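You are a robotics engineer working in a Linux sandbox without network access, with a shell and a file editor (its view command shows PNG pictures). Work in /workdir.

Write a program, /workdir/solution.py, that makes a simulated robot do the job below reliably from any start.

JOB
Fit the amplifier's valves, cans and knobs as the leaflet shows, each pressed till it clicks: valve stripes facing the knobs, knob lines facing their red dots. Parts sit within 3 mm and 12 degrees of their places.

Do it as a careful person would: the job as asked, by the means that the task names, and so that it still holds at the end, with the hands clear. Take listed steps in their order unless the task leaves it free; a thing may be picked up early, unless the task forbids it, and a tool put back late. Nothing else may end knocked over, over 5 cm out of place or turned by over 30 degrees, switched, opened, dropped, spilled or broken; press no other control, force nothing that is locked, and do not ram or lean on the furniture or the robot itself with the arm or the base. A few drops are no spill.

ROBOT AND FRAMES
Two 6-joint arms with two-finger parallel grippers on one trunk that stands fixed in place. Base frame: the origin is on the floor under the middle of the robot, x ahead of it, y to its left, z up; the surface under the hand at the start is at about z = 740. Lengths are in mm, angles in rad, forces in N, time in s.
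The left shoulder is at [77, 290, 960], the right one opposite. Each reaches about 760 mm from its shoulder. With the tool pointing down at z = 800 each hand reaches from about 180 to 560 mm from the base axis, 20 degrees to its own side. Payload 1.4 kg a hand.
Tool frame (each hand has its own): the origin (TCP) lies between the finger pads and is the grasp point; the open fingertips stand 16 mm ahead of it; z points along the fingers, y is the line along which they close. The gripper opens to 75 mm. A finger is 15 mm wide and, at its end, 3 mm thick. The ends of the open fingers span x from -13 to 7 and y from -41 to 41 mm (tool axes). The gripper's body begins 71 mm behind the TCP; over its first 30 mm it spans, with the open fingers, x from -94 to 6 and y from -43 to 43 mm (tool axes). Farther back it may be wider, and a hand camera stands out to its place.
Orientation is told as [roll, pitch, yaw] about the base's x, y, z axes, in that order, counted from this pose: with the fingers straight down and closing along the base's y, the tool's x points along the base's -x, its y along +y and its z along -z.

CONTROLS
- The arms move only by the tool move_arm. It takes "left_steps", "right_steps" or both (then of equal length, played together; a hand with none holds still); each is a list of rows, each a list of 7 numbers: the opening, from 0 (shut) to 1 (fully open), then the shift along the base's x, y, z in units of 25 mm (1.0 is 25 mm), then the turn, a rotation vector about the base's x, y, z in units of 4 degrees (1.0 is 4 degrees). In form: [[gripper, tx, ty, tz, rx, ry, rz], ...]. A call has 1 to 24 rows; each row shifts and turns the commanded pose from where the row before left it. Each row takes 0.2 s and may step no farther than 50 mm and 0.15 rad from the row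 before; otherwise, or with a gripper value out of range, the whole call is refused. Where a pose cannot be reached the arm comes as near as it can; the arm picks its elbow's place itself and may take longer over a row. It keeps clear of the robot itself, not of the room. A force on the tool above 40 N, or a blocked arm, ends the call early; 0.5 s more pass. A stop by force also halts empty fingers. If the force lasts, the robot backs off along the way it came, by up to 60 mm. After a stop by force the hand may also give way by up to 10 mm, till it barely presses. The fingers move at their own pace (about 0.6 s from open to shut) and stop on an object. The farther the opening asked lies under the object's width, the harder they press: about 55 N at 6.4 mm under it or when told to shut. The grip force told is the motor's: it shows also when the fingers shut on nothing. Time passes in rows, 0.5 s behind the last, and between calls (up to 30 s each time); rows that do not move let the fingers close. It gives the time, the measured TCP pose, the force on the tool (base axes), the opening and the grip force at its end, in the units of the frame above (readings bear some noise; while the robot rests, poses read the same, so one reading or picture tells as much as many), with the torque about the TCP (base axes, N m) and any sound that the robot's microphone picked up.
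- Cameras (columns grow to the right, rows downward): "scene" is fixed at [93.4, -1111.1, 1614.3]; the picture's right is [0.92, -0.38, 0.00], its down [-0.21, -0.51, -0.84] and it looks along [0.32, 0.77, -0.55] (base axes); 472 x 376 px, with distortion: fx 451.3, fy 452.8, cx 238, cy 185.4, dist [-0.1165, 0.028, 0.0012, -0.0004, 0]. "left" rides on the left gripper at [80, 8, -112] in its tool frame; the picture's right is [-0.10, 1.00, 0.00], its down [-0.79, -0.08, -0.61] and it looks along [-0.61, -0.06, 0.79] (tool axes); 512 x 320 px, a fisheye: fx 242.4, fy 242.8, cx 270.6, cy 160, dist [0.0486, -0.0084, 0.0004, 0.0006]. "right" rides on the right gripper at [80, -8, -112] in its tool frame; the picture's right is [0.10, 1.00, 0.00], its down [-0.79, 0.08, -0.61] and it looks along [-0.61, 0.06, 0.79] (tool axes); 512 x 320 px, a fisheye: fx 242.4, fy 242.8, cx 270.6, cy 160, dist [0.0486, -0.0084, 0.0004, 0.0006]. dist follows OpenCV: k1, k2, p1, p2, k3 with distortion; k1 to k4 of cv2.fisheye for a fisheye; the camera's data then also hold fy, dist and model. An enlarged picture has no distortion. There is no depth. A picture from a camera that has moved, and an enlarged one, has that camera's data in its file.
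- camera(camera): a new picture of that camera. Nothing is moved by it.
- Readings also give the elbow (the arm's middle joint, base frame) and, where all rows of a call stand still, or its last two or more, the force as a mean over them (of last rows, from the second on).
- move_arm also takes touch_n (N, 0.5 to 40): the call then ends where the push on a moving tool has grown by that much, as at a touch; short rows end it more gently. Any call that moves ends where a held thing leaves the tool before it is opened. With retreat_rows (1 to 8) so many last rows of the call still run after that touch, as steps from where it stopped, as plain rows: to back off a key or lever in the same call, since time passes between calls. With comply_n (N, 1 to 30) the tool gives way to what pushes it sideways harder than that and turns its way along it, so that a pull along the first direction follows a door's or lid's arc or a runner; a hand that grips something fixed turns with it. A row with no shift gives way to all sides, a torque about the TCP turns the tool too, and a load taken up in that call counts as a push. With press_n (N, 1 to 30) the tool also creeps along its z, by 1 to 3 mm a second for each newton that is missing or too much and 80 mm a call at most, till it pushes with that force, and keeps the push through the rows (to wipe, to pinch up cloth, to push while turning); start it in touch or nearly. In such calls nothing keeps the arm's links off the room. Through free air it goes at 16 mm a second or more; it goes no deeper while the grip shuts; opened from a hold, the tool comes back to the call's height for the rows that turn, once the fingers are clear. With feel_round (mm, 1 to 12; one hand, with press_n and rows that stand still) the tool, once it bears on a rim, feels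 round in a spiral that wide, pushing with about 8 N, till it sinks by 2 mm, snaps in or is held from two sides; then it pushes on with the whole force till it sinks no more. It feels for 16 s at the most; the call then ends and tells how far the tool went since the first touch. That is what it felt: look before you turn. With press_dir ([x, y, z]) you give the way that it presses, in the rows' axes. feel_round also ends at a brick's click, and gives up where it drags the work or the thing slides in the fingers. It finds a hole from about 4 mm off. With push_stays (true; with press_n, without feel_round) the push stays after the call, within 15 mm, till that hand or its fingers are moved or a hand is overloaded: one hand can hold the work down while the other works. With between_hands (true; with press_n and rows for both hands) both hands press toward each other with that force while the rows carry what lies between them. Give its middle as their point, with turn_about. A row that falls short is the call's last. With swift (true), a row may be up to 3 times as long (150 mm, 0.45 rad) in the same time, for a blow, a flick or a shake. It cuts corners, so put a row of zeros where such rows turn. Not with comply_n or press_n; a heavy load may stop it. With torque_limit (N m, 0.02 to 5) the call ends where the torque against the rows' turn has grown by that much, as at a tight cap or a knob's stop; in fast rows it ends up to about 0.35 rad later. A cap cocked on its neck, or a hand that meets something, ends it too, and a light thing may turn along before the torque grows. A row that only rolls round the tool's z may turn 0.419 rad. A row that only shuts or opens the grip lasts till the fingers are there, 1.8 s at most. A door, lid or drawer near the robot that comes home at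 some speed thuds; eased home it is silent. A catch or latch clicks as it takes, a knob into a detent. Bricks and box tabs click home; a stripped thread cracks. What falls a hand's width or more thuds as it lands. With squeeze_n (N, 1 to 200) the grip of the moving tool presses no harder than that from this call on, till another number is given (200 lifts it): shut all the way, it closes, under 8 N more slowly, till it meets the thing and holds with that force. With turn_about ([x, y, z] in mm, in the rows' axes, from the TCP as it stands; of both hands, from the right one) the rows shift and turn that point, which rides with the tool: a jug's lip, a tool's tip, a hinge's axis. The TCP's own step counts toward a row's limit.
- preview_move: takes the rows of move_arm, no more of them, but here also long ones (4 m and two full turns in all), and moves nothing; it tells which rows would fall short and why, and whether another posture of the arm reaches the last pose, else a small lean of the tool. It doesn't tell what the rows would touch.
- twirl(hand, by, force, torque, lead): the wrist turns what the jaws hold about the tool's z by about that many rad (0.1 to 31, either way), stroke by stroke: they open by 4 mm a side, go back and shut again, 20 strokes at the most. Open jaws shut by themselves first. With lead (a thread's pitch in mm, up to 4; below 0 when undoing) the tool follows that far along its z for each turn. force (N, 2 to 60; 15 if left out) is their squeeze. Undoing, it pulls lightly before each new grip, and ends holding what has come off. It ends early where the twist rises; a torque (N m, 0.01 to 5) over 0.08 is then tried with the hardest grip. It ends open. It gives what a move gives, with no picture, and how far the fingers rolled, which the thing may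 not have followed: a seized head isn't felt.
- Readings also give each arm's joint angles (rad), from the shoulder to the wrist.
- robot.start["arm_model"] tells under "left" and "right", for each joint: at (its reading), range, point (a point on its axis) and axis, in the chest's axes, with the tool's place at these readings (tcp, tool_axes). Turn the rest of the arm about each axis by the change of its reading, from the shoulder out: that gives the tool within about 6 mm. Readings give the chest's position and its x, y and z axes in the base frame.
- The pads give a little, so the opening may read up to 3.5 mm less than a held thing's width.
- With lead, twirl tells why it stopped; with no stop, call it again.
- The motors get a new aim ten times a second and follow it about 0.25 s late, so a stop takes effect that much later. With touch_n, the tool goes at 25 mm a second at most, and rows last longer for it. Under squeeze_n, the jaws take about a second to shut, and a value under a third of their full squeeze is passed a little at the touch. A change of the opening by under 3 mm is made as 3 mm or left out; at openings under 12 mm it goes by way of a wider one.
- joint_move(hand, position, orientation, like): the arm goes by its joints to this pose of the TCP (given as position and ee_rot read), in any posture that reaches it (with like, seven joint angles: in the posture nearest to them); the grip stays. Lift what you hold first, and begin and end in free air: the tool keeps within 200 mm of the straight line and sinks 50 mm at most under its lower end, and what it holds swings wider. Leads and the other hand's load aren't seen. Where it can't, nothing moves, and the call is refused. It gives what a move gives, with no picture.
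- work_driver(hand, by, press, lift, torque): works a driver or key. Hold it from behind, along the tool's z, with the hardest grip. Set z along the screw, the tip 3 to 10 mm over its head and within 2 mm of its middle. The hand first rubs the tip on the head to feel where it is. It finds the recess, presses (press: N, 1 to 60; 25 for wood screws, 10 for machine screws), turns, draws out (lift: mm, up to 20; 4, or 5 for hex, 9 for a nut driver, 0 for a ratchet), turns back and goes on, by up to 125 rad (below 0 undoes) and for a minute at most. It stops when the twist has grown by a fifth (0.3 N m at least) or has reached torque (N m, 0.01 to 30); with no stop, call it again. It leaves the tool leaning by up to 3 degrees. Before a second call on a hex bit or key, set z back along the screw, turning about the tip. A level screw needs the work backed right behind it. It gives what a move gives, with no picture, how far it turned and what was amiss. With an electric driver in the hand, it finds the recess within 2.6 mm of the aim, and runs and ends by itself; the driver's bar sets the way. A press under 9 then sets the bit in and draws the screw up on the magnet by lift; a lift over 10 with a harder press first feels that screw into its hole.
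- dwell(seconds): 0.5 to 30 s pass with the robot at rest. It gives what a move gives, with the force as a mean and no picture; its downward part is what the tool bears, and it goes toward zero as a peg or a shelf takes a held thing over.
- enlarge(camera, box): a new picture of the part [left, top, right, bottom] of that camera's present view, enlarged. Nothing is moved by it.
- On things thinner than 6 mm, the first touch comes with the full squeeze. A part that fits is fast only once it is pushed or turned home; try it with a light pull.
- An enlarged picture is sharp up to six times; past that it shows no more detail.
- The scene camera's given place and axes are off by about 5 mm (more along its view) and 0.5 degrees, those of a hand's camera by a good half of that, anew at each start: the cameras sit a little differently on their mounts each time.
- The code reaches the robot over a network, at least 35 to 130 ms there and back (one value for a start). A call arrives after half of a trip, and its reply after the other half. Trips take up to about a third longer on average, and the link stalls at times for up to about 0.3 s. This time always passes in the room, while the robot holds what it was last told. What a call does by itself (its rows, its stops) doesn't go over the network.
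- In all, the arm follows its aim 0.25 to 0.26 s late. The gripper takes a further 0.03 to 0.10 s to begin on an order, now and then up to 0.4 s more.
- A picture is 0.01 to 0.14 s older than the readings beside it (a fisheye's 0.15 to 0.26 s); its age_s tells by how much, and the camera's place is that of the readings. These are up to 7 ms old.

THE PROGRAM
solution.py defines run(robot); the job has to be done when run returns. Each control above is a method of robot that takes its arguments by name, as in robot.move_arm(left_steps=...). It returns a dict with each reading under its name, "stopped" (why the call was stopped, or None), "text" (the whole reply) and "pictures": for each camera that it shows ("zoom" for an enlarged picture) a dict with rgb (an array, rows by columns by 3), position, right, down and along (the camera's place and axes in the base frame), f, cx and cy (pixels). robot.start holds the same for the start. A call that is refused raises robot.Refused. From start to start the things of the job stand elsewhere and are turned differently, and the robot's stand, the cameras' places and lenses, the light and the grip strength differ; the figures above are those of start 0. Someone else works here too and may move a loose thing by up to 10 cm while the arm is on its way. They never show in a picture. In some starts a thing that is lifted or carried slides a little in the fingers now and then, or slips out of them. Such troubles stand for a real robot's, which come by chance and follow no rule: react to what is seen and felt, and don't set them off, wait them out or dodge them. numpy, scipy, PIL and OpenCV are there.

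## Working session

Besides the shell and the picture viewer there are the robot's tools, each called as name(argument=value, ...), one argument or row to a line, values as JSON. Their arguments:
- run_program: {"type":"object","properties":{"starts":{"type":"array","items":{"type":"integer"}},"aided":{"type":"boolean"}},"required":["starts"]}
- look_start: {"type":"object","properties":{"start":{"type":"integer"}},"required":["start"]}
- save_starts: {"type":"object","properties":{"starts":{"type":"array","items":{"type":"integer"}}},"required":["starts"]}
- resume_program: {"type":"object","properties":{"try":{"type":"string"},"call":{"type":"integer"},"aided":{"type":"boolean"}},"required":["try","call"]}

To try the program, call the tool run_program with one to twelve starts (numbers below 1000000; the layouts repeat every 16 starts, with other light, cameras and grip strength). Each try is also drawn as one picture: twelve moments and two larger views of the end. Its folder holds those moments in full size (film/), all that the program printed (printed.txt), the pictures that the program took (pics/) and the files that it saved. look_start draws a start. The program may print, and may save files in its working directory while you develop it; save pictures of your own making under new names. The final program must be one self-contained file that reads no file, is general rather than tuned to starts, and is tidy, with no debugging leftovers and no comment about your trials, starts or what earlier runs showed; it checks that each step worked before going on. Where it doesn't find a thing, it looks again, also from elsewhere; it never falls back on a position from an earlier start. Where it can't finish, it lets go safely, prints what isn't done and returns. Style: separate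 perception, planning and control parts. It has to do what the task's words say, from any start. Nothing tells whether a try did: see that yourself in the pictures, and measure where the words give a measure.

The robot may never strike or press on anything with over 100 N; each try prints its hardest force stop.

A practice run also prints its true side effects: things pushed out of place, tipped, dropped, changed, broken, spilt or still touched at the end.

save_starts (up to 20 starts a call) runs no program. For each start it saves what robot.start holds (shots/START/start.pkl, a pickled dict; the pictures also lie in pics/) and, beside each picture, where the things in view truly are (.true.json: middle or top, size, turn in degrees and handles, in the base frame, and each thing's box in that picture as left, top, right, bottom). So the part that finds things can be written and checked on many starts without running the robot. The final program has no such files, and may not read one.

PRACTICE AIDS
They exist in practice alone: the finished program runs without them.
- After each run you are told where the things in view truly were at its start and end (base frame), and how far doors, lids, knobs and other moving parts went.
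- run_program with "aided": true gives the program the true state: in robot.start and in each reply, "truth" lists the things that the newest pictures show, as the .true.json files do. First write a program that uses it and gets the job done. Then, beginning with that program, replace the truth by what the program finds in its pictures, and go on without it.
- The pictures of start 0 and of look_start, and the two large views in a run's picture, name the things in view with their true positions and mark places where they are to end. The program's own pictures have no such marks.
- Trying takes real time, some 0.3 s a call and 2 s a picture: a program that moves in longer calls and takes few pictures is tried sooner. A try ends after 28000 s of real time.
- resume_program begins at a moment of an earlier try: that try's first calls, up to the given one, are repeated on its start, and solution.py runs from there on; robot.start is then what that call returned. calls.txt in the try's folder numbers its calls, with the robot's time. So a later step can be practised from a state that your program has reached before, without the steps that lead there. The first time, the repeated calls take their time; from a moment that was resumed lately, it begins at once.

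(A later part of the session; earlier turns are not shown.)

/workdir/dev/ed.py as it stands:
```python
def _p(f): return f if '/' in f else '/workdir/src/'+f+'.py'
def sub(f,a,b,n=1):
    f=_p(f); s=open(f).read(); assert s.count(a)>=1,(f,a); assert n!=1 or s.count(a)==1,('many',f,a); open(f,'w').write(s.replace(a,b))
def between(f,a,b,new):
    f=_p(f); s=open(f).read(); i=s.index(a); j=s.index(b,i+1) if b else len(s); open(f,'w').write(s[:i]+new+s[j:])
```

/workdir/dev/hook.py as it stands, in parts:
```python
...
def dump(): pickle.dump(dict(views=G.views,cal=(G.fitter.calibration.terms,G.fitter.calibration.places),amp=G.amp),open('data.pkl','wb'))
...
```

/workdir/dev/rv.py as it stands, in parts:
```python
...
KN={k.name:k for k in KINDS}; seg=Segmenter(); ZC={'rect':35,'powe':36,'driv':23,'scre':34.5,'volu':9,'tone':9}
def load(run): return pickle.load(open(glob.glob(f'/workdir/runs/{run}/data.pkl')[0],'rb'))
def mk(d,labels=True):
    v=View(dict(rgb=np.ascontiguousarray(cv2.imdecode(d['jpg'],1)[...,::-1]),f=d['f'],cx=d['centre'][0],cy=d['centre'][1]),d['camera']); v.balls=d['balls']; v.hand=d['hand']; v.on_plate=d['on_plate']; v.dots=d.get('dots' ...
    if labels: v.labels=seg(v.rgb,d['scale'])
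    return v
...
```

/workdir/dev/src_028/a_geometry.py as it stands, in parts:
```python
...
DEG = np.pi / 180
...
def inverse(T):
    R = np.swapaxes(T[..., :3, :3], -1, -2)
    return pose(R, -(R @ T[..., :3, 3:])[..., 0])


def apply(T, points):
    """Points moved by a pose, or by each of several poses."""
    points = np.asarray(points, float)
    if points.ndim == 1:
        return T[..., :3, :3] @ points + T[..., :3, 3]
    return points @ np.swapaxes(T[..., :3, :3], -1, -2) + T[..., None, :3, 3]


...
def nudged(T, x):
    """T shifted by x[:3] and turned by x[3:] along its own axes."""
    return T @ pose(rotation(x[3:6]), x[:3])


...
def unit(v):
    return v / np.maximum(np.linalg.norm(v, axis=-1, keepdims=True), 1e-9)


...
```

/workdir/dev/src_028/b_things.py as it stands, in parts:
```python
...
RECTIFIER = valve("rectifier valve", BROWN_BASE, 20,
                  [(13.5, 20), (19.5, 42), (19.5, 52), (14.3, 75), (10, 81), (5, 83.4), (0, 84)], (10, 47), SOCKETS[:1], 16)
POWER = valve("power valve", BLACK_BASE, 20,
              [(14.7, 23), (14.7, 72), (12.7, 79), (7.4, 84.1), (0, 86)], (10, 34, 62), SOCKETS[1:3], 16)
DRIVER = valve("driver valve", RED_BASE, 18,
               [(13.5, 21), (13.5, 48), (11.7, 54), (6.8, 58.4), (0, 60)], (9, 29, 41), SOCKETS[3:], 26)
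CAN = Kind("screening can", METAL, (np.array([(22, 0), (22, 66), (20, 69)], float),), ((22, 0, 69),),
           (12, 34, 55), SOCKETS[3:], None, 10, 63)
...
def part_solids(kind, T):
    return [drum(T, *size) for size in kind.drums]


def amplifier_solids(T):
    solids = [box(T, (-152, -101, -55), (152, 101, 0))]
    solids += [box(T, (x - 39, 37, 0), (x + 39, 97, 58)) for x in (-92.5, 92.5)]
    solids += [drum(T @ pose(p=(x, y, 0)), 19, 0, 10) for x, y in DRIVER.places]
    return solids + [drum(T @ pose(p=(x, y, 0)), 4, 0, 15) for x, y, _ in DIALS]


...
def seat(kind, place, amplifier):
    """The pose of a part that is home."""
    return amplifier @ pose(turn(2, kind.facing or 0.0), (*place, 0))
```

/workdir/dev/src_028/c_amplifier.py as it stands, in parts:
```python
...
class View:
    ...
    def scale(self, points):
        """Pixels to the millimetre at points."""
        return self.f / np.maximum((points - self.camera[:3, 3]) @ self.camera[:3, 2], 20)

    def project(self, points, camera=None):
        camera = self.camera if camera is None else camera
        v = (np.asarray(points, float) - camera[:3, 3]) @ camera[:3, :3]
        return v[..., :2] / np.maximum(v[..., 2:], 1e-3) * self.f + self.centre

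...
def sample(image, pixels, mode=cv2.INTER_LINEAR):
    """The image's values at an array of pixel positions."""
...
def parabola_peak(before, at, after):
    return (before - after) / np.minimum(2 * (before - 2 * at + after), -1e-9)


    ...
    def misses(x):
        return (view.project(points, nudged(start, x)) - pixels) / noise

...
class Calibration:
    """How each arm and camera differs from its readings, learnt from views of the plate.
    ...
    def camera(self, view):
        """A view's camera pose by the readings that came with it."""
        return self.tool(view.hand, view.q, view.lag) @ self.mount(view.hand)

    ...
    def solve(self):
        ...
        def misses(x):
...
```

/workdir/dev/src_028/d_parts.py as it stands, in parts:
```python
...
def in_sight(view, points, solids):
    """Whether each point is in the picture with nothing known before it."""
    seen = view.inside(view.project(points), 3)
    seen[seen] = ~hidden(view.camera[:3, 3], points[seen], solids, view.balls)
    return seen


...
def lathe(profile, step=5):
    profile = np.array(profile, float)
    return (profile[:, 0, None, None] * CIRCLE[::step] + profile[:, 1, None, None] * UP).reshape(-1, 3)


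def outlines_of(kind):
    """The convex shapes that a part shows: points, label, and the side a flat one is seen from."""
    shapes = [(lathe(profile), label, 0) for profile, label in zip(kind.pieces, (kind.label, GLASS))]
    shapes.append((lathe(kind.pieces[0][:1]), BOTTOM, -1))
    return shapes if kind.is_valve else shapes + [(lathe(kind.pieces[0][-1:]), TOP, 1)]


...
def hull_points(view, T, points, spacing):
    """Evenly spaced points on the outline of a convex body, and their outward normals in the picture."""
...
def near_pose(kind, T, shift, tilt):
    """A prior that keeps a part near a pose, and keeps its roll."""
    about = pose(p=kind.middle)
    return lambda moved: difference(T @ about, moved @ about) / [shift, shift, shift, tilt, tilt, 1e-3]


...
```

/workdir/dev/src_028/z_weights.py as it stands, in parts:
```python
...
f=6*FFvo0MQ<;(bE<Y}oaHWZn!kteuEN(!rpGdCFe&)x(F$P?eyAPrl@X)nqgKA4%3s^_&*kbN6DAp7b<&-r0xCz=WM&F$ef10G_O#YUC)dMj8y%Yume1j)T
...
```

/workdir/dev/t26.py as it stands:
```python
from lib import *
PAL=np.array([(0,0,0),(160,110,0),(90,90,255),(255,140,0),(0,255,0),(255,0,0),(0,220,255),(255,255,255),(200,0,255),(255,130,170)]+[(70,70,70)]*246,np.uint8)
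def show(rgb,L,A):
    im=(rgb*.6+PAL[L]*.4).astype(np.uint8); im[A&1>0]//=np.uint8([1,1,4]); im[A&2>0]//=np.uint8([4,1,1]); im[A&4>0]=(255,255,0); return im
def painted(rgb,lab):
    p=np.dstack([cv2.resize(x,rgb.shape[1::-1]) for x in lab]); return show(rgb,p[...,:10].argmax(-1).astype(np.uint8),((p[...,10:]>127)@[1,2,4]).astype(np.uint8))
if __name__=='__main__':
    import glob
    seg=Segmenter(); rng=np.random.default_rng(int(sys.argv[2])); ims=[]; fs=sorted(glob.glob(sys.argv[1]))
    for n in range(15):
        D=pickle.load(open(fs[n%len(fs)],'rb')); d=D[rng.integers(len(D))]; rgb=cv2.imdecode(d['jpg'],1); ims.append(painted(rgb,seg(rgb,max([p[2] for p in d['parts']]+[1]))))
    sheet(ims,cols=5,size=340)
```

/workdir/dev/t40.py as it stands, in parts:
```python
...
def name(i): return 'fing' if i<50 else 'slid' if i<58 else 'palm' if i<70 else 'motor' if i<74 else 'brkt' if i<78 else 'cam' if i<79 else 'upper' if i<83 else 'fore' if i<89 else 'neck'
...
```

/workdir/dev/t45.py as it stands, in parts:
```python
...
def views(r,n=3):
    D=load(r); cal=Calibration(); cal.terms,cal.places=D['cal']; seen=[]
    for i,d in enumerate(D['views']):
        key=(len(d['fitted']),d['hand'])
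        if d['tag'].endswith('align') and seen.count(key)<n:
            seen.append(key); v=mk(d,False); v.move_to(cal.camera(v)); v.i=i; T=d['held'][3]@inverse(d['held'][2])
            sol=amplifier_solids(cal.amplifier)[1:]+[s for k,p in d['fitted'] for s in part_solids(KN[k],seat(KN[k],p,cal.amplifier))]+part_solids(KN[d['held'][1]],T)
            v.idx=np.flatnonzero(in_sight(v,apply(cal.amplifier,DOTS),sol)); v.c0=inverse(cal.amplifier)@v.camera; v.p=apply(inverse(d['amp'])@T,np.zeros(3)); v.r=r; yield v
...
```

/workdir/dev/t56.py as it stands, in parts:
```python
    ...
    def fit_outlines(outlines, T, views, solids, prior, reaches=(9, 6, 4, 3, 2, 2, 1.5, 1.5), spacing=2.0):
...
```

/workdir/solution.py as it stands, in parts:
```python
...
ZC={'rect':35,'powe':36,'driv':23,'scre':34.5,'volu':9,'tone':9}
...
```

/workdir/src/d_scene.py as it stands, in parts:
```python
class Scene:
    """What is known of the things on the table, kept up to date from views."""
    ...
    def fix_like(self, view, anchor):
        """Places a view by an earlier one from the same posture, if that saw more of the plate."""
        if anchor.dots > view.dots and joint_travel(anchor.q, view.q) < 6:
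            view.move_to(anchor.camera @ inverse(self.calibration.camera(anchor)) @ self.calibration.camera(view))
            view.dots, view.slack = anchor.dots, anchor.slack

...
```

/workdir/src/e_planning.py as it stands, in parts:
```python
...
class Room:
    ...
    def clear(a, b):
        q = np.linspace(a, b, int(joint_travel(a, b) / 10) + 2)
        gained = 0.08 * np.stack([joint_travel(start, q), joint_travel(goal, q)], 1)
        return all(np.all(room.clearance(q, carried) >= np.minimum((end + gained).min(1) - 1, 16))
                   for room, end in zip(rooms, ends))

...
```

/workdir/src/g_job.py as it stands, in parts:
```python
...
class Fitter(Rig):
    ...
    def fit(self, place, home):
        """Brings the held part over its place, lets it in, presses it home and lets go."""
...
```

```bash
cd /workdir/dev; python - <<'E'
from ed import *
sub('b_things','[(13.5, 20), (19.5, 42), (19.5, 52), (14.3, 75), (10, 81), (5, 83.4), (0, 84)]','[(13.9, 20), (19.5, 42), (19.4, 52), (14.1, 77.3), (8.5, 82.6), (0, 84)]')
sub('b_things','[(14.7, 23), (14.7, 72), (12.7, 79), (7.4, 84.1), (0, 86)]','[(14.85, 23), (14.85, 72), (13.7, 80.5), (8, 84.6), (0, 86)]')
sub('b_things','[(13.5, 21), (13.5, 48), (11.7, 54), (6.8, 58.4), (0, 60)]','[(14, 21), (14, 47), (12.9, 54.6), (7.5, 58.6), (0, 60)]')
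E
cat lib.py | head -30; cat label6.py; sed -n 1,60p render.py
```

```text
"""loads src/*.py into one namespace"""
import glob as _g, pickle, sys, time, os, json
for _f in sorted(_g.glob(''+os.environ.get('SRC','/workdir/src')+'/*.py')):
    exec(compile(open(_f).read(),_f,'exec'),globals())
np.set_printoptions(precision=2,suppress=True,linewidth=170)
sys.path.insert(0,'/workdir/dev')
from sheet import sheet
def campose(p):
    R=np.array([p['right'],p['down'],p['along']]).T; u,_,v=np.linalg.svd(R); return pose(u@v,p['position'])
def rtcp(r,h): return pose(Rotation.from_euler('xyz',r[h+'_ee_rot']).as_matrix()@TOOL_DOWN,r[h+'_position'])
def old_q(e):
    h=e['hand']; q=backward(h,campose(e['pic'])@inverse(camera_mount(h)))[0]; return q,backward(h,e['cmd'])[0]-q
def old_cal(L,verbose=False):
    cal=Calibration()
    for e in L:
        if e['tag']!='amp': continue
        h=e['hand']; q,lag=old_q(e); v=View(e['pic'],cal.tool(h,q,lag)@cal.mount(h)); t=time.time(); fix=None; how='t'
        if len(cal.sightings[h])>=3: fix=track_plate(v,inverse(cal.amplifier)@v.camera,cal.spread(h))
        if fix is None: fix=search_plate(v,cal.spread(h)); how='s'
        if fix is None: print('no fix'); continue
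        if not cal.places: cal.new_place(v.camera@inverse(fix.camera))
        d=distance(cal.amplifier@fix.camera,v.camera); cal.add(h,q,lag,fix); t1=time.time(); cal.solve()
        if verbose: print(f"{h[0]}{how} {len(fix.dots)} {d[0]:.1f}mm {d[1]/DEG:.2f}d {t1-t:.1f}+{time.time()-t1:.1f}s",end=' | ')
    return cal
def old_view(cal,e):
    h=e['hand']; q,lag=old_q(e); return View(e['pic'],cal.tool(h,q,lag)@cal.mount(h))
from labelkit import *
def zc(kind): return np.array([0,0,ZC[kind.name[:4]]])
def rolled(T,ref): return along_axis(T[:3,2],T[:3,3],ref[:3,0])
def find_mark(kind,items):
    P=np.array([mark_profile(kind,T,v,sol) for T,v,sol in items]+[np.full(360,np.nan)]); n=np.sum(~np.isnan(P),0); m=np.nansum(np.clip(P,-.1,.5),0)/(n+1.); a=np.argmax(ndimage.gaussian_filter1d(m,2,mode='wrap')); return a*DEG,m[a],n[a],P[:-1],n
def prepare(p):
    D=pickle.load(open(p,'rb')); cal=Calibration(); cal.terms,cal.places=D['cal']; amp=cal.amplifier
    A=min(AMPS.values(),key=lambda A:np.linalg.norm(A-D['amp'])); W=amp@inverse(A); L=min(LAY.values(),key=lambda L:np.linalg.norm(L['amp']-D['amp'])); V=[]
    for i,d in enumerate(D['views']):
        if d['amp'] is None or not d['truth']: continue
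        v=mk(d,False); v.i=i; v.width=d['width']; old=v.camera; v.move_to(amp@inverse(d['amp'])@old if v.on_plate else cal.camera(v)); v.M=v.camera@inverse(old); v.slack=.3 if v.on_plate else 1.5
        own=np.linalg.norm(apply(inverse(v.camera),v.balls[0][:70])-apply(inverse(cal.mount(v.hand)),hand_balls(v.hand,v.width)[:70,:3]),axis=1).max()
        v.things=[(KN[t['name']],apply(W,np.array(t['centre'],float)),t['tilt'],t['yaw']*DEG+np.arctan2(W[1,0],W[0,0])) for t in d['truth'] if t['name'] in KN]; v.held=None; v.parts=[]; v.blank=[]
        if d['held']:
            h,n,g,tool,pid,ok=d['held']; kind=KN[n]; tool=v.camera@inverse(cal.mount(h)) if h==v.hand else v.M@tool if not v.on_plate else amp@inverse(d['amp'])@tool; c=apply(tool@inverse(g),zc(kind))
            ts=[t for t in v.things if t[0] is kind and np.linalg.norm(t[1]-c)<30]
            if ts: t=min(ts,key=lambda t:np.linalg.norm(t[1]-c)); v.things=[u for u in v.things if u is not t]; v.held=(h,kind,g,tool,pid,t)
        V.append(v)
    return D,cal,amp,W,L,V
def do(p,keep=.5,out=True):
    D,cal,amp,W,L,V=prepare(p); boards=[W@b for b in L['boards']]; leaf=W@L['leaf']; base=amplifier_solids(amp)+[board_solid(b) for b in boards]; rng=np.random.default_rng(0); inst=[]; log=[]
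    for v in V:
        for kind,c,tilt,yaw in v.things:
            o=next((o for o in inst if o['kind'] is kind and np.linalg.norm(o['c']-c)<2 and abs(o['tilt']-tilt)<3 and abs(wrapped(o['yaw']-yaw))<.1),None)
            if o is None: o=dict(kind=kind,c=c,tilt=tilt,yaw=yaw,views=[]); inst.append(o)
            o['views'].append(v)
    for o in inst:
        kind,c=o['kind'],o['c']; homes=[seat(kind,pl,amp) for pl in kind.places]; T=[T for T in homes if np.linalg.norm(apply(T,zc(kind))-c)<2.5]; o['home']=bool(T); o['mark']=0. if T or kind is CAN or o['tilt']>177 else None
        if not T and o['tilt']<3: T=[pose(turn(2,o['yaw']+(kind.facing or 0)),c-zc(kind))]; o['mark']=0.
        T=T or [W@T for n,T in L['parts'] if n==kind.name and np.linalg.norm(apply(W@T,zc(kind))-c)<3.5 and abs(np.arccos(np.clip(T[2,2],-1,1))/DEG-o['tilt'])<5]
        if not T:
            T=[T for v in o['views'] for n,T,_ in v.d['loose'] if n==kind.name and np.linalg.norm(apply(T,zc(kind))-c)<7 and abs(np.arccos(np.clip(T[2,2],-1,1))/DEG-o['tilt'])<8]; T=[shifted(T[-1],c-apply(T[-1],zc(kind)))] if T else []
        o['T']=T[0] if T else None
    def sol(v,me=None): return base+[s for o in inst if o is not me and o['T'] is not None and any(u is v for u in o['views']) for s in part_solids(o['kind'],o['T'])[-2:]]
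    for o in inst:
        kind=o['kind']
        if o['T'] is None or o['home']: continue
        vs=sorted([v for v in o['views'] if v.inside(v.project(o['c']),40) and v.scale(o['c'])>1.1],key=lambda v:-min(v.scale(o['c']),3))[:8]
        if len(vs)>=3:
            T0=o['T']; sh=np.array([shift_search(v,kind,T0,sol(v,o),5)[0]/v.scale(o['c']) for v in vs]); up=o['tilt']<3 or o['tilt']>177
            o['T'],s,sh,per=fit_part(kind,T0,vs,{k:sol(v,o) for k,v in enumerate(vs)},lambda T:np.r_[(apply(T,zc(kind))-o['c'])/[3,3,1.5],(T[2,2]-np.cos(o['tilt']*DEG))/.02,T[:2,2]/.005*up,difference(T0,T)[3:5]/.05],(1.2,1,.7,.6,.5),sh)
            if o['mark'] is None:
                a,m,n,_,_=find_mark(kind,[(o['T'],turned(v,s*v.scale(o['c'])),sol(v,o)) for v,s in zip(vs,sh)])
                o['mark']=a if m>.18 and n>=2 else 'low' if kind.is_valve and (m<.1 or (o['T'][:3,:3]@turn(2,a))[2,0]<.2) else None
    periods=[]
    for v in V:
        if v.held:
            if not periods or periods[-1][-1].held[0]!=v.held[0] or periods[-1][-1].held[4]!=v.held[4] or v.i-periods[-1][-1].i>3 or distance(periods[-1][-1].held[2],v.held[2])[0]>60: periods.append([])
            periods[-1].append(v)
    count={}
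    for vs in periods:
        h,kind=vs[0].held[:2]; count[kind]=count.get(kind,0)+1
        if count[kind]>8 and rng.random()>keep:
            for v in vs: v.skip=True
            continue
        cand=[inverse(v.held[3])@(v.M@v.d['oracle'] if v.hand==h or not v.on_plate else amp@inverse(v.d['amp'])@v.d['oracle']) if 'oracle' in v.d else inverse(v.held[2]) for v in vs]; vs_=vs[:14]
        mid=np.median([apply(T,kind.middle) for T in cand],0); ax=unit(np.median([T[:3,2] for T in cand],0)); G=along_axis(ax,mid,cand[-1][:3,0])@pose(p=-kind.middle); G0=G
        for v in vs: v.slack=.4 if v.hand==h else 1 if v.on_plate else 2.5
        sols={k:sol(v) for k,v in enumerate(vs_)}; fr=[v.held[3] for v in vs_]; sh=np.array([shift_search(v,kind,f@G,sols[k],2 if v.hand==h else 6)[0]/v.scale(apply(f@G,kind.middle)) for k,(v,f) in enumerate(zip(vs_,fr))])
        G,s,sh,per=fit_part(kind,G,vs_,sols,near_pose(kind,G0,3,.06),(1.4,1,.7,.6,.5,.4),sh,fr); items=[]
        for v,C in zip(vs,cand):
            so=sol(v); res=[(shift_search(v,kind,v.held[3]@X,so,2 if v.hand==h else 6),v.held[3]@X,b) for X,b in ((G,.03),(rolled(C,G),0))]; (s_,val,share),T,_=max(res,key=lambda r:r[0][1]+r[2])
            near=np.linalg.norm(apply(T,zc(kind))-v.held[5][1])<7; v.hp=[kind,T,s_,val>.42 and share>.2 and near,None]; v.val=val
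            if not near: v.skip=True
            if val>.33 and kind is not CAN: items.append((T,turned(v,s_),so))
        tr=[wrapped(v.held[5][3]+kind.facing-np.arctan2(v.hp[1][1,0],v.hp[1][0,0])) for v in vs if v.held[5][2]<10 and kind.facing]; a,m,n,P,_=find_mark(kind,items)
        mark=0. if kind is CAN else a if m>.17 and n>=2 or m>.22 else None
        if tr:
            t=np.angle(np.mean(np.exp(1j*np.array(tr)))); mark=a if m>.12 and abs(wrapped(a-t))<.1 else t
        for v in vs:
            v.hp[4]=mark
            if mark is not None and kind is not CAN and v.val>.33:
                pr=mark_profile(kind,v.hp[1],turned(v,v.hp[2]),sol(v)); k=(int(round(mark/DEG))+np.arange(-9,10))%360; w=np.nan_to_num(pr[k],nan=-1); j=np.argmax(w)
                if w[j]>.25 and 0<j<18 and w[j-1]>-1 and w[j+1]>-1: v.hp[4]=k[j]*DEG
        log.append(f"{kind.name[:2]}{h[0]}{len(vs)} s{s:.2f} m{m:.2f}/{n}"+(f" t{wrapped(a-t)/DEG:.0f}" if tr else ''))
    outs=[]; kept=[]
    for v in V:
        if getattr(v,'skip',False): continue
        if sum(u.hand==v.hand and bool(u.held)==bool(v.held) and len(u.d['fitted'])==len(v.d['fitted']) and np.all(distance(u.camera,v.camera)<np.array([25,.1])) for u in kept)>=2: continue
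        parts=[]; blank=[]; kept.append(v)
        for o in inst:
            if not any(u is v for u in o['views']): continue
            if o['T'] is None: blank.append(o); continue
            c=apply(o['T'],o['kind'].middle); s,val,share=shift_search(v,o['kind'],o['T'],sol(v,o)+(part_solids(v.hp[0],v.hp[1]) if v.held else []),1.2 if o['home'] and v.on_plate else 5) if v.inside(v.project(c),-40*v.scale(c)) and .55<v.scale(c)<12 else (np.zeros(2),0,0)
            sure=val>.42 and share>.25; parts.append([o['kind'],o['T'],s*sure,sure or (o['home'] and v.on_plate),o['mark']])
        good=[p[2] for p in parts if p[3]]; med=np.median(good,0) if good and not v.on_plate else np.zeros(2)
        for q in parts: q[2]=q[2]-med if q[3] else 0*med
        w=turned(v,med); n=70
        B=v.balls[0].copy(); B[:n]=apply(w.camera@inverse(v.camera),B[:n]); B[n:]=apply(w.camera@inverse(turned(v,v.hp[2]).camera if v.held and v.held[0]!=v.hand else v.camera),B[n:]); w.balls=(B,v.balls[1])
        if v.held: parts.append([v.hp[0],v.hp[1],v.hp[2]-med,v.hp[3],v.hp[4]])
        Lb,A=render(w,amp,boards,leaf,parts)
        for o in blank: m=poly(w,o['c']+all_axes(60)*(o['kind'].top*.6+12)); Lb[m]=255; A[m]=8
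        outs.append(pack(v,Lb,A,[(apply(q[1],q[0].middle),CLS[q[0].name]) for q in parts+parts[-1:]*2*bool(v.held)])); outs[-1]['src']=(p.split('/')[-2],v.i,bool(v.held)); v.blurs={}; v.rgb=None
    print(p,len(outs),'inst',len(inst),'blank',sum(o['T'] is None for o in inst),' | '.join(log)*('-v' in sys.argv),flush=True)
    pickle.dump(outs,open(f"/workdir/train/{p.split('/')[-2]}.pkl",'wb'))
if __name__=='__main__':
    from multiprocessing import Pool
    Pool(2,maxtasksperchild=1).map(do,sorted(glob.glob(sys.argv[1])),1)
from label2 import *
CLS={'rectifier valve':3,'power valve':4,'driver valve':5,'screening can':7,'volume knob':8,'tone knob':9}  # 0 other 1 board 2 leaflet 6 glass
def poly(v,P,hull=True):
    c=apply(inverse(v.camera),P); m=np.zeros(tuple(v.size[::-1]),np.uint8)
    if c[:,2].max()<15: return m>0
    if c[:,2].min()<15:
        a,b=P[c[:,2]>=15],P[c[:,2]<15]; za,zb=c[c[:,2]>=15,2],c[c[:,2]<15,2]; t=((za[:,None]-15)/(za[:,None]-zb))[...,None]; P=np.vstack([a,(a[:,None]*(1-t)+b*t).reshape(-1,3)])
    U=np.clip(v.project(P),-8000,8000).astype(np.float32); H=cv2.convexHull(U)[:,0]; lo=np.clip(H.min(0),0,v.size).astype(int); hi=np.clip(H.max(0)+2,0,v.size).astype(int)
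    if (hi<=lo).any(): return m>0
    big=np.zeros(tuple((hi-lo)[::-1]*4),np.uint8); cv2.fillConvexPoly(big,np.round(((H-lo+.5)*4-.5)*16).astype(np.int32),255,cv2.LINE_8,4)
    m[lo[1]:hi[1],lo[0]:hi[0]]=cv2.resize(big,tuple(hi-lo),interpolation=cv2.INTER_AREA); return m>150
def hit_box(o,d,s):
    oo=apply(inverse(s.pose),o); dd=d@s.pose[:3,:3]; dd=np.where(abs(dd)<1e-9,1e-9,dd); a,b=(-np.array(s.half)-oo)/dd,(np.array(s.half)-oo)/dd; return np.minimum(a,b).max(-1)
def hit_turned(o,d,T,prof):
    oo=apply(inverse(T),o); dd=d@T[:3,:3]; t0=-(oo-[0,0,prof[:,1].mean()])@dd.T; ts=t0[:,None]+np.arange(-55,55,1.5); P=oo+dd[:,None]*ts[...,None]
    g=np.maximum(np.hypot(P[...,0],P[...,1])-np.interp(P[...,2],prof[:,1],prof[:,0]),np.maximum(prof[0,1]-P[...,2],P[...,2]-prof[-1,1])); return ts[np.arange(len(ts)),np.argmin(np.maximum(g,0),1)]
def band(m,r):
    k=cv2.getStructuringElement(cv2.MORPH_ELLIPSE,(2*int(r+.5)+1,)*2); return cv2.morphologyEx(m.astype(np.uint8),cv2.MORPH_GRADIENT,k)>0
def corners(s): return apply(s.pose,np.array(list(itertools.product((-1,1),repeat=3)))*s.half)
def render(v,amp,boards,leaf,parts,robot=None):
    """parts: (kind,T,shift,sure,mark) with mark = angle | 'low' | None"""
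    sh=tuple(v.size[::-1]); L=np.zeros(sh,np.uint8); Z=np.full(sh,1e4,np.float32); A=np.zeros(sh,np.uint8); ID=np.full(sh,-1); o=v.camera[:3,3]; grid=np.stack(np.meshgrid(np.arange(sh[1]),np.arange(sh[0])),-1)
    def put(m,z,c,i=-1):
        w=np.zeros(sh,bool); w[m]=z<Z[m]; Z[m]=np.minimum(Z[m],z); L[w]=c; A[w]=0; ID[w]=i; return w
    def far(P): return np.linalg.norm(P-o)
    if leaf is not None:
        P=apply(leaf,np.array([(x,y,z) for x in (-210,210) for y,z in ((-96.5,0),(37.5,265),(96.5,0))])); L[poly(v,P)]=255; m=poly(v,P[[0,1,3,4]]); L[m]=2; L[band(m,6*v.scale(P[[0,1,3,4]].mean(0))+1)]=255
    for b in boards:
        P=apply(b,np.vstack([10*CIRCLE[::3]+(x,y,z) for x in (-55,55) for y in (-90,90) for z in (-18,0)])); m=poly(v,P); put(m,hit_box(o,v.rays(grid[m]),board_solid(b))+6,1); L[band(m,min(2*v.scale(b[:3,3]),8)+.5)]=255
    for s in amplifier_solids(amp)[:3]:
        m=poly(v,corners(s))
        if m.any():
            bd=band(m,min(3*v.scale(s.pose[:3,3]),12))&(L>0); put(m,hit_box(o,v.rays(grid[m]),s)+3,0); L[bd]=255
    for j,(kind,T,s,sure,mark) in sorted(enumerate(parts),key=lambda p:-far(apply(p[1][1],p[1][0].middle))):
        c=apply(T,kind.middle)
        if apply(inverse(v.camera),c)[2]<30 or not v.inside(v.project(c),-60*v.scale(c)): continue
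        w=turned(v,s); eye=apply(inverse(T),o); whole=np.zeros(sh,bool); z0=Z.copy()
        if kind.is_valve and not (T[2,2]>.99 and min(abs(T[2,3]-758),abs(T[2,3]-795))<3):
            m=poly(w,apply(T,lathe(np.array([(10.3,-12.),(10.3,0)])))); L[m&(L>0)]=255
        for n,prof in enumerate(kind.pieces):
            m=poly(w,apply(T,lathe(prof)))
            if m.any():
                st=np.flatnonzero(m.ravel()); sub=st[::3]; z=np.interp(st,sub,hit_turned(o,w.rays(grid.reshape(-1,2)[sub]),T,prof)); whole|=put(m,z,6 if n else CLS[kind.name],j)
        if kind.is_valve and T[2,2]>.99 and abs(T[2,3]-795)<12 and kind is DRIVER and np.linalg.norm(apply(inverse(amp),T[:3,3])[:2]-np.array(DRIVER.places),axis=1).min()<5:
            L[poly(w,apply(pose(p=(*T[:2,3],795)),lathe(np.array([(19,0),(19,9.)]))))&(L==CLS[kind.name])]=255
        me=(ID==j)&(L==CLS[kind.name]); R=kind.pieces[0][0,0]
        if not kind.is_valve and eye[2]>kind.top: A[poly(w,apply(T,kind.pieces[0][-1,0]*CIRCLE+kind.top*UP))&me]|=1
        if eye[2]<0: A[poly(w,apply(T,R*CIRCLE))&me]|=2
        if kind is not CAN:
            if mark is None: A[me]|=8
            elif kind.is_valve:
                h=kind.pieces[0][-1,1]; strip=lambda a,b: apply(T,np.array([(15.4*np.cos(t),15.4*np.sin(t),z) for t in (a,b) for z in (1,h)])); face=lambda a: unit(eye-15*np.array([np.cos(a),np.sin(a),.6]))@(np.cos(a),np.sin(a),0)
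                if mark=='low':
                    for a in np.arange(0,360,10)*DEG:
                        if (T[:3,:3]@(np.cos(a),np.sin(a),0))[2]<.35 and face(a)>-.1: A[poly(w,strip(a-.12,a+.12))]|=8
                elif face(mark)>-.15:
                    m=poly(w,strip(mark-.143,mark+.143)); A[m&(ID==j)]|=4 if face(mark)>.1 else 8
            elif eye[2]>kind.top: A[poly(w,apply(T@pose(turn(2,mark)),np.array([(x,y,18.2) for x in (2,R-.5) for y in (-1.4,1.4)])))&(ID==j)]|=4
        if not sure: bd=band(whole,1.8*v.scale(c)); L[bd]=255; A[whole]|=8
    if v.balls is not None:
```

```bash
cd /workdir/dev; cat > t55.py <<'E'
"""hover benchmark: python t55.py make RUNGLOB | python t55.py"""
from rv import *
AMPS=pickle.load(open('/workdir/dev/amps.pkl','rb'))
def cases(pat):
    out=[]
    for p in sorted(glob.glob(f'/workdir/runs/{pat}/data.pkl')):
        D=pickle.load(open(p,'rb')); V=D['views']; cal=Calibration(); cal.terms,cal.places=D['cal']; n={}; A=min(AMPS.values(),key=lambda A:np.linalg.norm(A-D['amp']))
        for i,d in enumerate(V):
            if d['tag'].endswith('align') and d['hand']==d['held'][0]:
                key=(d['held'][1],len(d['fitted'])); n[key]=n.get(key,0)+1
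                if n[key]>3: continue
                vs=[mk(d)]; tr=list(d['truth'] or [])
                if i+1<len(V) and V[i+1]['tag'].endswith('align') and V[i+1]['hand']!=d['hand']:
                    vs.append(mk(V[i+1])); a=next(e for e in V[i::-1] if e['tag'].endswith('approach')); vs[1].anchor=mk(a,False); vs[1].anchor.slack=.2 if a['dots']>=12 else .5; tr+=V[i+1]['truth'] or []
                for v in vs: v.slack=.2 if v.dots>=12 else .5
                S=Scene.__new__(Scene); S.calibration=cal; amp=vs[-1].d['amp']
                if len(vs)>1: S.fix_like(vs[1],vs[1].anchor); vs[1].anchor=None
                for v in vs: v.slack=v.slack if v.dots else 1.5; v.jpg=v.d['jpg']; v.sc=v.d['scale']; v.rgb=None; v.d=None
                sol=amplifier_solids(amp)+[s for k,pl in d['fitted'] for s in part_solids(KN[k],seat(KN[k],pl,amp))]
                T=d['held'][3]@inverse(d['held'][2]); W=amp@inverse(A); ts=[(apply(W,np.array(t['centre'],float)),t['tilt']) for t in tr if t['name']==d['held'][1]]
                if not ts: continue
                t=min(ts,key=lambda t:np.linalg.norm(t[0]-T[:3,3]))
                if np.linalg.norm(t[0]-apply(T,(0,0,ZC[d['held'][1][:4]])))>14 or t[1]>20: continue
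                out.append(dict(src=(p.split('/')[-2].split('start')[1],i),kind=d['held'][1],tool=d['held'][3],T=T,views=vs,sol=sol,truth=t,amp=amp,first=n[key]==1))
    return out
def evaluate(C,fit,verbose=False):
    E={}
    for c in C:
        kind=KN[c['kind']]; T,score,sight=fit(kind,c['T'],c['tool'],c['views'],c['sol'],3 if c['first'] else 1.5); c['fit']=T; f=apply(T,(0,0,ZC[kind.name[:4]]))-c['truth'][0]; tilt=np.arccos(min(T[2,2],1))/DEG
        E.setdefault(c['kind'][:4],[]).append((np.hypot(*f[:2]),abs(f[2]),abs(tilt-c['truth'][1]),score,f[2]))
        if verbose and (np.hypot(*f[:2])>1.3 or abs(tilt-c['truth'][1])>1.6): print(c['src'],c['kind'],f.round(1),round(tilt,1),c['truth'][1],round(score,2),[v.dots for v in c['views']],round(np.arccos(abs(np.prod([unit(v.camera[:3,3]-T[:3,3]) for v in c['views']],0).sum()))/DEG))
    for k,e in E.items(): e=np.array(e); print(f"  {k} n{len(e)} xy {np.percentile(e[:,0],[50,75,90]).round(2)} z {np.percentile(e[:,1],[50,90]).round(1)} ({np.median(e[:,4]):+.1f}) tilt {np.percentile(e[:,2],[50,90]).round(1)} score {np.percentile(e[:,3],[5,50]).round(2)}")
def get():
    C=pickle.load(open('/tmp/hover.pkl','rb'))
    for c in C:
        for v in c['views']: v.rgb=np.ascontiguousarray(cv2.imdecode(v.jpg,1)[...,::-1])
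    return C
if __name__=='__main__':
    if len(sys.argv)>2: pickle.dump(cases(sys.argv[2]),open('/tmp/hover.pkl','wb'))
    C=get(); evaluate(C,fit_held,'-v' in sys.argv)
E
python t55.py make "030_*"; python - <<'E'
import pickle,glob
D=pickle.load(open(glob.glob('/workdir/runs/030_start65/data.pkl')[0],'rb')); print(D['views'][60]['truth'][:3])
E
```

```text
  rect n25 xy [1.71 2.65 3.1 ] z [0.5 1.8] (-0.1) tilt [0.5 1.8] score [0.79 0.9 ]
  powe n52 xy [1.92 3.6  5.26] z [1. 3.] (-0.6) tilt [0.9 2.9] score [0.77 0.86]
  driv n44 xy [0.89 1.55 2.22] z [0.5 1. ] (+0.2) tilt [0.8 1.8] score [0.9  0.93]
  scre n38 xy [0.86 2.26 2.55] z [0.7 2.5] (+0.0) tilt [0.8 2.5] score [0.55 0.83]
  volu n10 xy [0.9  0.98 1.02] z [0.5 1.1] (+0.4) tilt [1.2 1.9] score [0.9  0.95]
  tone n20 xy [0.87 1.44 2.22] z [0.6 1.8] (-0.4) tilt [1.6 3.4] score [0.77 0.88]
[{'name': 'valve amplifier', 'centre': [523.0, 10.0, 796.0], 'size': [304.0, 202.0, 113.0], 'yaw': -87.0, 'tilt': 0, 'foot_top_z': [740.0, 853.0]}, {'name': 'rectifier valve', 'centre': [583.0, 12.0, 853.0], 'size': [39.0, 39.0, 98.0], 'yaw': -86.0, 'tilt': 1, 'foot_top_z': [803.0, 903.0]}, {'name': 'power valve', 'centre': [383.0, 405.0, 755.0], 'size': [30.0, 30.0, 100.0], 'yaw': 178.0, 'tilt': 90, 'foot_top_z': [733.0, 777.0]}]
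```

```bash
cd /workdir/dev; cat > t61.py <<'E'
from t55 import *
C=get()
PAR=dict(bev=0.,top=0.,far=.3,gl=.6,rim=.7,k=.25,ys=.7,ts=.017,tp=.025,reaches=(2,1.4,1,.7,.5,.4,.4),sat=.15,pol=0,rr=15,lab=1,tipw=1)
def e_blur(v,sigma):
    key=round(2*np.log2(sigma/.8)); b=getattr(v,'blurs',{})
    if key not in b: v.blurs=b={key:cv2.GaussianBlur(np.log(v.rgb+np.float32(12)),(0,0),.8*2**(key/2))}
    return b[key]
def e_rims(kind):
    if kind.is_valve: return ((PAR['rr'],kind.pieces[0][-1,1]+PAR['top'],1),(15,0,-1))
    if kind is CAN: return ((20,69,1),(8.5,69,1),(22,0,-1))
    r=kind.width/2; return ((r-.5,17.7,1),(r,0,-1),(4.5,0,-1))
def contour(kind,T,view,spacing=2.0):
    eye=apply(inverse(T),view.camera[:3,3]); pieces=list(kind.pieces)
    if kind.is_valve and PAR['bev']: pieces[0]=np.array([(15-PAR['bev'],0),(15,PAR['bev']),pieces[0][-1]])
    lines=[hull_points(view,T,lathe(p),spacing) for p in pieces]; trust=[np.ones(len(p)) for p,_ in lines]; cat=[np.array(['side']*len(p),'U8') for p,_ in lines]
    P=lines[0][0]; cat[0][P[:,2]<.3+PAR['bev']*kind.is_valve]='bottom'; cat[0][P[:,2]>pieces[0][-1,1]-.5]='far'
    if kind.is_valve:
        base=kind.pieces[0][-1,1]; facing=P[:,:2]@unit(eye[:2])
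        trust[0][(P[:,2]>base-.5)&(facing<0)]=PAR['far']; trust[0][(P[:,2]<.5)&(facing>0)&(eye[2]<0)]=0; trust[1]=PAR['gl']*(lines[1][0][:,2]>base+5); cat[1][:]='glass'; cat[1][lines[1][0][:,2]>kind.top-9]='dome'
    for radius,height,side in e_rims(kind):
        if (eye[2]-height)*side>.12*np.hypot(*eye[:2]):
            lines.append(hull_points(view,T,lathe([(radius,height)]),spacing)); near=lines[-1][0][:,:2]@unit(eye[:2])>.3*radius; trust.append(PAR['rim']*(near|(radius<kind.width/2-5))); cat.append(np.array([f'rim{radius:.0f}']*len(near),'U8'))
    trust=np.concatenate(trust)
    return *(np.vstack(c)[trust>0] for c in zip(*lines)),trust[trust>0],np.concatenate(cat)[trust>0]
def edge_offsets(view,pixels,normals,scale,reach):
    step=max(reach*scale/4,.6); across=np.arange(-11,12)*step; beside=np.arange(-2,3)*scale*.45
    grid=pixels[:,None,None]+normals[:,None,None]*across[:,None,None]+(normals[:,::-1]*[-1,1])[:,None,None]*beside[:,None]
    profile=sample(e_blur(view,max(.8,.6*step)),grid).mean(2); slope=np.linalg.norm(profile[:,2:]-profile[:,:-2],axis=-1)
    before,at,after=slope[:,:-2],slope[:,1:-1],slope[:,2:]; peak=(at>=before)&(at>after); offset=(across[2:-2]+step*parabola_peak(before,at,after)*peak)/scale
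    weight=peak*at**2/(at**2+PAR['sat']**2)*np.exp(-.5*(offset/reach)**2); total=weight.sum(1)
    return (weight*offset).sum(1)/(total+1e-9),total/(total+.15),weight.max(1)
RES={}
def fit_part(kind,T,views,solids,prior,reaches):
    steps=np.array([1e-2]*3+[1e-4]*3); shifts=np.zeros((len(views),2))
    for stage,reach in enumerate(reaches):
        if stage in (0,len(reaches)-3):
            lines=[]
            for k,view in enumerate(views):
                points,normals,trust,cat=contour(kind,T,view)
                if len(points):
                    seen=in_sight(view,apply(T,points),solids)
                    if seen.any(): lines.append((k,points[seen],normals[seen],trust[seen],cat[seen]))
        near=np.array([T]+[nudged(T,s) for s in np.diag(steps)]); misses=np.array([prior(m) for m in near]); J=(misses[1:]-misses[0]).T/steps
        slack=np.repeat([v.slack for v in views],2)**-2.; H=np.diag(np.r_[[1e-3]*3+[1,1,1e6],slack]); H[:6,:6]+=J.T@J; b=np.r_[-J.T@misses[0],-slack*shifts.ravel()]; found=count=0
        for k,points,normals,trust,cat in lines:
            view=views[k]; pixels=view.project(apply(near,points)); scale=view.scale(apply(T,kind.middle))
            offset,sure,match=edge_offsets(view,pixels[0]+shifts[k]*scale,normals,scale,reach)
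            J=np.zeros((len(points),len(b))); J[:,:5]=(np.sum((pixels[1:]-pixels[0])*normals,-1).T/steps/scale)[:,:5]; J[:,6+2*k:8+2*k]=normals
            w=sure*trust/(4*reach**2); H,b=H+J.T@(J*w[:,None]),b+J.T@(w*offset); found+=match@trust; count+=trust.sum()
            if stage==len(reaches)-1 and '-r' in sys.argv:
                g=(pixels[0]+shifts[k]*scale)[:,None]+normals[:,None]*scale*np.arange(-12,13)[:,None]*.2; img=e_blur(view,.8)
                sl=np.linalg.norm(sample(img,g+normals[:,None]*.5)-sample(img,g-normals[:,None]*.5),axis=-1); sl=sl/(sl.max(1,keepdims=True)+.1)
                for c,r in zip(cat,sl): RES.setdefault((kind.name[:4],str(c)),[]).append(r)
        x=np.linalg.solve(H,b); T=nudged(T,x[:6]); shifts=shifts+x[6:].reshape(-1,2)
    return T,found/max(count,20)
def fit(kind,T,tool,views,solids,play):
    near=near_pose(kind,T,play,PAR['tp']*play)
    def prior(m): p=inverse(tool)@m; return np.r_[near(m),apply(p,kind.middle)[1]/PAR['ys'],p[1,2]/PAR['ts']]
    T1=fit_outlines(outlines_of(kind),T,views,solids,lambda m:prior(m)/PAR['k']**.5,(4,3,2,1.5,1.5,1.5))[0] if PAR['lab'] else T
    T2,share=fit_part(kind,T1,views,solids,prior,PAR['reaches'])
    for v in views: v.blurs={}
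    return T2,share,1
if __name__=='__main__':
  D0=dict(PAR); kinds=os.environ.get('K','rect powe driv scre volu tone')
  for kw in eval(sys.argv[1]):
    print(kw); PAR.update(D0); PAR.update(kw); RES.clear(); evaluate([c for c in C if c['kind'][:4] in kinds],fit,'-v' in sys.argv)
    for key in sorted(RES):
        a=np.array(RES[key]); m=a.mean(0); i=np.clip(m.argmax(),1,23); print(key,len(a),f"peak {(i-12+parabola_peak(*m[i-1:i+2]))*.2:+.2f} h{m[i]:.2f}",''.join(str(min(9,int(x/m.max()*9.99))) for x in m))
E
python t61.py "[dict()]" -r -v
```

```text
{}
('64', 33) rectifier valve [ 0.8 -1.8 -1.4] 1.4 4 0.49 [8, 21] 76
('64', 35) rectifier valve [ 0.4 -2.3 -1.1] 2.3 6 0.43 [6, 21] 74
('64', 58) power valve [ 1.2  1.2 -1.1] 1.5 5 0.52 [27, 38] 30
('64', 75) power valve [ 1.  -1.6 -0.3] 2.9 3 0.59 [9, 18] 12
('64', 77) power valve [ 3.4 -4.8 -2.3] 1.8 0 0.5 [8, 18] 13
('64', 79) power valve [ 1.1 -2.9 -0.3] 1.9 1 0.51 [9, 18] 14
('64', 129) driver valve [ 1.3 -0.7  0.9] 0.9 1 0.53 [26, 19] 47
('64', 131) driver valve [ 1.3 -1.1  0.9] 0.9 1 0.48 [24, 19] 44
('65', 57) rectifier valve [ 1.7 -0.4 -0.1] 2.8 1 0.6 [6, 18] 44
('65', 59) rectifier valve [2.  0.3 0.3] 1.0 1 0.62 [8, 18] 41
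('65', 78) power valve [ 1.5 -0.8  0.3] 0.3 0 0.6 [28, 21] 47
('65', 129) power valve [ 0.2 -0.   0.1] 0.5 3 0.54 [14, 22] 31
('65', 208) screening can [ 0.6 -1.6 -0.8] 0.4 1 0.63 [0, 15] 56
('65', 232) tone knob [ 1.1 -0.   0. ] 0.2 2 0.67 [11, 11] 83
('66', 46) rectifier valve [ 1.6 -0.8 -1.5] 2.0 3 0.33 [21, 17] 83
('66', 80) power valve [ 0.9 -0.9 -0.7] 1.8 1 0.6 [11, 14] 40
('66', 82) power valve [ 1.4 -1.2 -0.6] 0.3 1 0.61 [11, 14] 41
('67', 72) rectifier valve [1.5 1.7 0.5] 0.8 2 0.56 [6, 16] 31
('67', 74) rectifier valve [ 1.3  1.9 -0.3] 1.5 1 0.55 [5, 16] 31
('67', 139) power valve [ 2.  -1.  -0.2] 2.9 4 0.61 [11, 25] 17
('67', 202) power valve [0.4 1.9 0.1] 1.5 1 0.58 [10, 21] 21
('67', 211) driver valve [0.7 1.2 0.8] 1.2 2 0.57 [15, 26] 70
('68', 64) power valve [-0.2 -0.8  1.3] 0.2 2 0.59 [49, 24] 35
('68', 66) power valve [-1.1 -0.8  0.8] 0.5 1 0.54 [45, 24] 33
('68', 170) screening can [-0.1  1.7 -2.8] 1.8 1 0.45 [14, 14] 75
('68', 189) volume knob [ 0.9 -1.1 -2.1] 1.9 3 0.69 [16, 13] 20
('68', 208) tone knob [ 0.1 -1.1 -0.9] 1.3 3 0.72 [8, 12] 77
('68', 210) tone knob [ 1.2 -0.2 -0.5] 1.2 3 0.7 [9, 12] 76
('69', 34) rectifier valve [-0.1 -1.7  0.3] 2.2 0 0.49 [6, 30] 72
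('69', 81) power valve [ 2.6 -0.  -0.6] 0.9 2 0.5 [25, 39] 23
('69', 83) power valve [ 3.   0.4 -0.6] 3.2 2 0.53 [22, 39] 19
('69', 85) power valve [ 3.7  0.4 -1. ] 1.4 0 0.47 [23, 39] 20
('69', 102) driver valve [ 0.1 -0.1  0.3] 0.2 2 0.56 [17, 30] 90
('70', 56) power valve [ 3.1 -1.2 -2.2] 1.8 2 0.55 [13, 25] 19
('70', 58) power valve [ 4.5 -2.4 -2.2] 0.8 5 0.53 [13, 25] 15
('70', 60) power valve [ 4.7 -2.4 -2.6] 2.4 7 0.55 [11, 25] 14
('70', 180) driver valve [ 1.3 -0.4  0.1] 1.1 1 0.61 [14, 24] 33
('70', 184) driver valve [ 1.9 -0.7  0.4] 0.4 1 0.59 [14, 24] 32
('70', 193) driver valve [ 1.4 -0.  -0.2] 2.0 2 0.59 [6, 18] 48
('72', 67) power valve [ 1.3 -1.2 -0.2] 1.4 1 0.51 [23, 26] 40
('72', 82) power valve [ 1.6  0.2 -0.6] 1.6 4 0.56 [10, 24] 26
('72', 84) power valve [ 1.8  0.4 -1.4] 2.3 5 0.55 [9, 24] 27
('72', 86) power valve [ 3.   2.8 -2.8] 2.6 4 0.5 [10, 24] 26
('72', 129) driver valve [1.4 0.1 0.6] 1.8 2 0.54 [21, 23] 74
('72', 131) driver valve [ 1.5 -0.3  1. ] 0.3 1 0.55 [14, 23] 73
('72', 133) driver valve [ 1.3 -0.   0.2] 0.3 1 0.56 [14, 23] 73
('72', 152) driver valve [ 1.7 -0.8  0.2] 1.2 1 0.52 [21, 13] 43
('72', 154) driver valve [ 0.9 -1.3  0.1] 1.9 2 0.55 [15, 13] 40
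('72', 174) screening can [ 1.2 -0.8  0.1] 0.2 0 0.55 [0, 15] 88
('72', 187) volume knob [ 1.2 -1.3 -1.3] 3.7 2 0.7 [12, 8] 22
('72', 206) tone knob [ 1.1  0.4 -0.8] 1.2 4 0.6 [7, 10] 87
('72', 223) tone knob [ 1.1 -2.6 -2.8] 1.2 5 0.53 [5, 9] 41
('73', 45) rectifier valve [ 1.3  1.2 -0.6] 0.9 1 0.5 [18, 20] 38
('73', 47) rectifier valve [1.5 0.9 0.1] 0.8 1 0.54 [18, 20] 40
('73', 56) power valve [2.  0.7 0.4] 3.6 2 0.58 [16, 16] 63
('74', 33) rectifier valve [ 1.3  0.5 -0.5] 0.8 1 0.52 [20, 18] 36
('74', 35) rectifier valve [ 2.   0.2 -0. ] 0.8 1 0.5 [18, 18] 38
('74', 132) tone knob [ 0.7 -0.4 -2. ] 3.7 1 0.75 [8, 10] 17
('74', 151) tone knob [-0.  -0.4 -0.1] 2.7 1 0.75 [6, 12] 13
('75', 33) rectifier valve [ 2.   0.4 -0.9] 0.9 1 0.54 [21, 26] 20
('75', 35) rectifier valve [ 2.4  1.1 -1.6] 0.4 1 0.56 [19, 26] 20
('75', 37) rectifier valve [ 1.5  0.5 -1.6] 0.2 1 0.54 [18, 26] 22
('75', 65) power valve [-0.  -1.3  1. ] 0.6 1 0.6 [21, 22] 65
('75', 104) screening can [ 0.3 -1.3  1.2] 2.5 2 0.55 [22, 17] 68
('75', 178) volume knob [ 0.7 -1.1  0.2] 2.5 1 0.77 [11, 19] 15
('75', 180) volume knob [ 1.  -0.9 -2.1] 2.4 2 0.75 [7, 19] 17
('75', 202) tone knob [ 0.1 -0.5 -0.4] 2.0 5 0.62 [8, 10] 88
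  rect n25 xy [1.67 2.03 2.28] z [0.5 1.4] (+0.1) tilt [0.5 2.1] score [0.44 0.54]
  powe n52 xy [1.22 1.87 3.25] z [0.6 1.9] (+0.1) tilt [0.7 2.4] score [0.49 0.55]
  driv n44 xy [0.71 1.28 1.54] z [0.5 0.9] (+0.5) tilt [0.4 1.1] score [0.51 0.56]
  scre n38 xy [0.67 1.02 1.23] z [0.4 1.2] (-0.3) tilt [0.3 0.7] score [0.49 0.61]
  volu n10 xy [1.12 1.36 1.49] z [0.5 2.1] (-0.5) tilt [0.4 1.5] score [0.63 0.7 ]
  tone n20 xy [0.91 1.04 1.19] z [0.7 2.1] (-0.6) tilt [1.4 2.8] score [0.6  0.69]
('driv', 'bottom') 1880 peak +0.04 h0.60 2222233345789975322222222
('driv', 'dome') 1340 peak -0.34 h0.44 4556666789998754332222222
('driv', 'far') 2041 peak +0.08 h0.34 5566777767799987655555555
('driv', 'glass') 1146 peak +0.06 h0.47 4445555556799986432222222
('driv', 'rim15') 1617 peak -13574167.00 h0.41 9888887777665544333322222
('driv', 'side') 1469 peak +0.13 h0.58 4444455567889986321100000
('powe', 'bottom') 2245 peak -0.03 h0.58 3333334456899975432222222
('powe', 'dome') 1605 peak -0.02 h0.46 3334455677899987544333332
('powe', 'far') 2554 peak -1.39 h0.26 8899999999998887777777777
('powe', 'glass') 3197 peak +0.01 h0.48 4455555556799975432222222
('powe', 'rim15') 1959 peak -0.08 h0.43 3334577899999987766665443
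('powe', 'side') 1967 peak -0.10 h0.57 4555666678999975321111111
('rect', 'bottom') 1117 peak -0.08 h0.54 2333344567899875322222222
('rect', 'dome') 922 peak +0.04 h0.45 4445556677899987665433222
('rect', 'far') 1255 peak -1.35 h0.31 7788999987766665555555555
('rect', 'glass') 1895 peak +0.02 h0.44 4555556678899986543332222
('rect', 'rim15') 906 peak -0.71 h0.41 3344678999999888777765544
('rect', 'side') 962 peak -0.12 h0.56 4445566678999875322111111
('scre', 'bottom') 2115 peak +0.07 h0.59 0000000112589974322222222
('scre', 'far') 1448 peak +0.27 h0.55 1122221112358997532222222
('scre', 'rim20') 1334 peak +0.32 h0.60 1000000001247998532111122
('scre', 'rim8') 1375 peak +0.20 h0.66 2211111112469996421000000
('scre', 'side') 4409 peak +0.00 h0.57 1222222234689863211111111
('tone', 'bottom') 656 peak -0.06 h0.70 1111111113599731100000111
('tone', 'far') 220 peak -0.15 h0.69 1111111124799632111111100
('tone', 'rim12') 442 peak -0.40 h0.38 3445677889998876665444333
('tone', 'side') 458 peak -0.18 h0.56 2222333446899643221111111
('volu', 'bottom') 437 peak -0.06 h0.66 1111111123699731100111111
('volu', 'far') 125 peak -0.02 h0.73 0000000012589842000000000
('volu', 'rim16') 378 peak -0.24 h0.40 3333457899999876654433333
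('volu', 'side') 380 peak -0.16 h0.64 1111122235899632111111111
```

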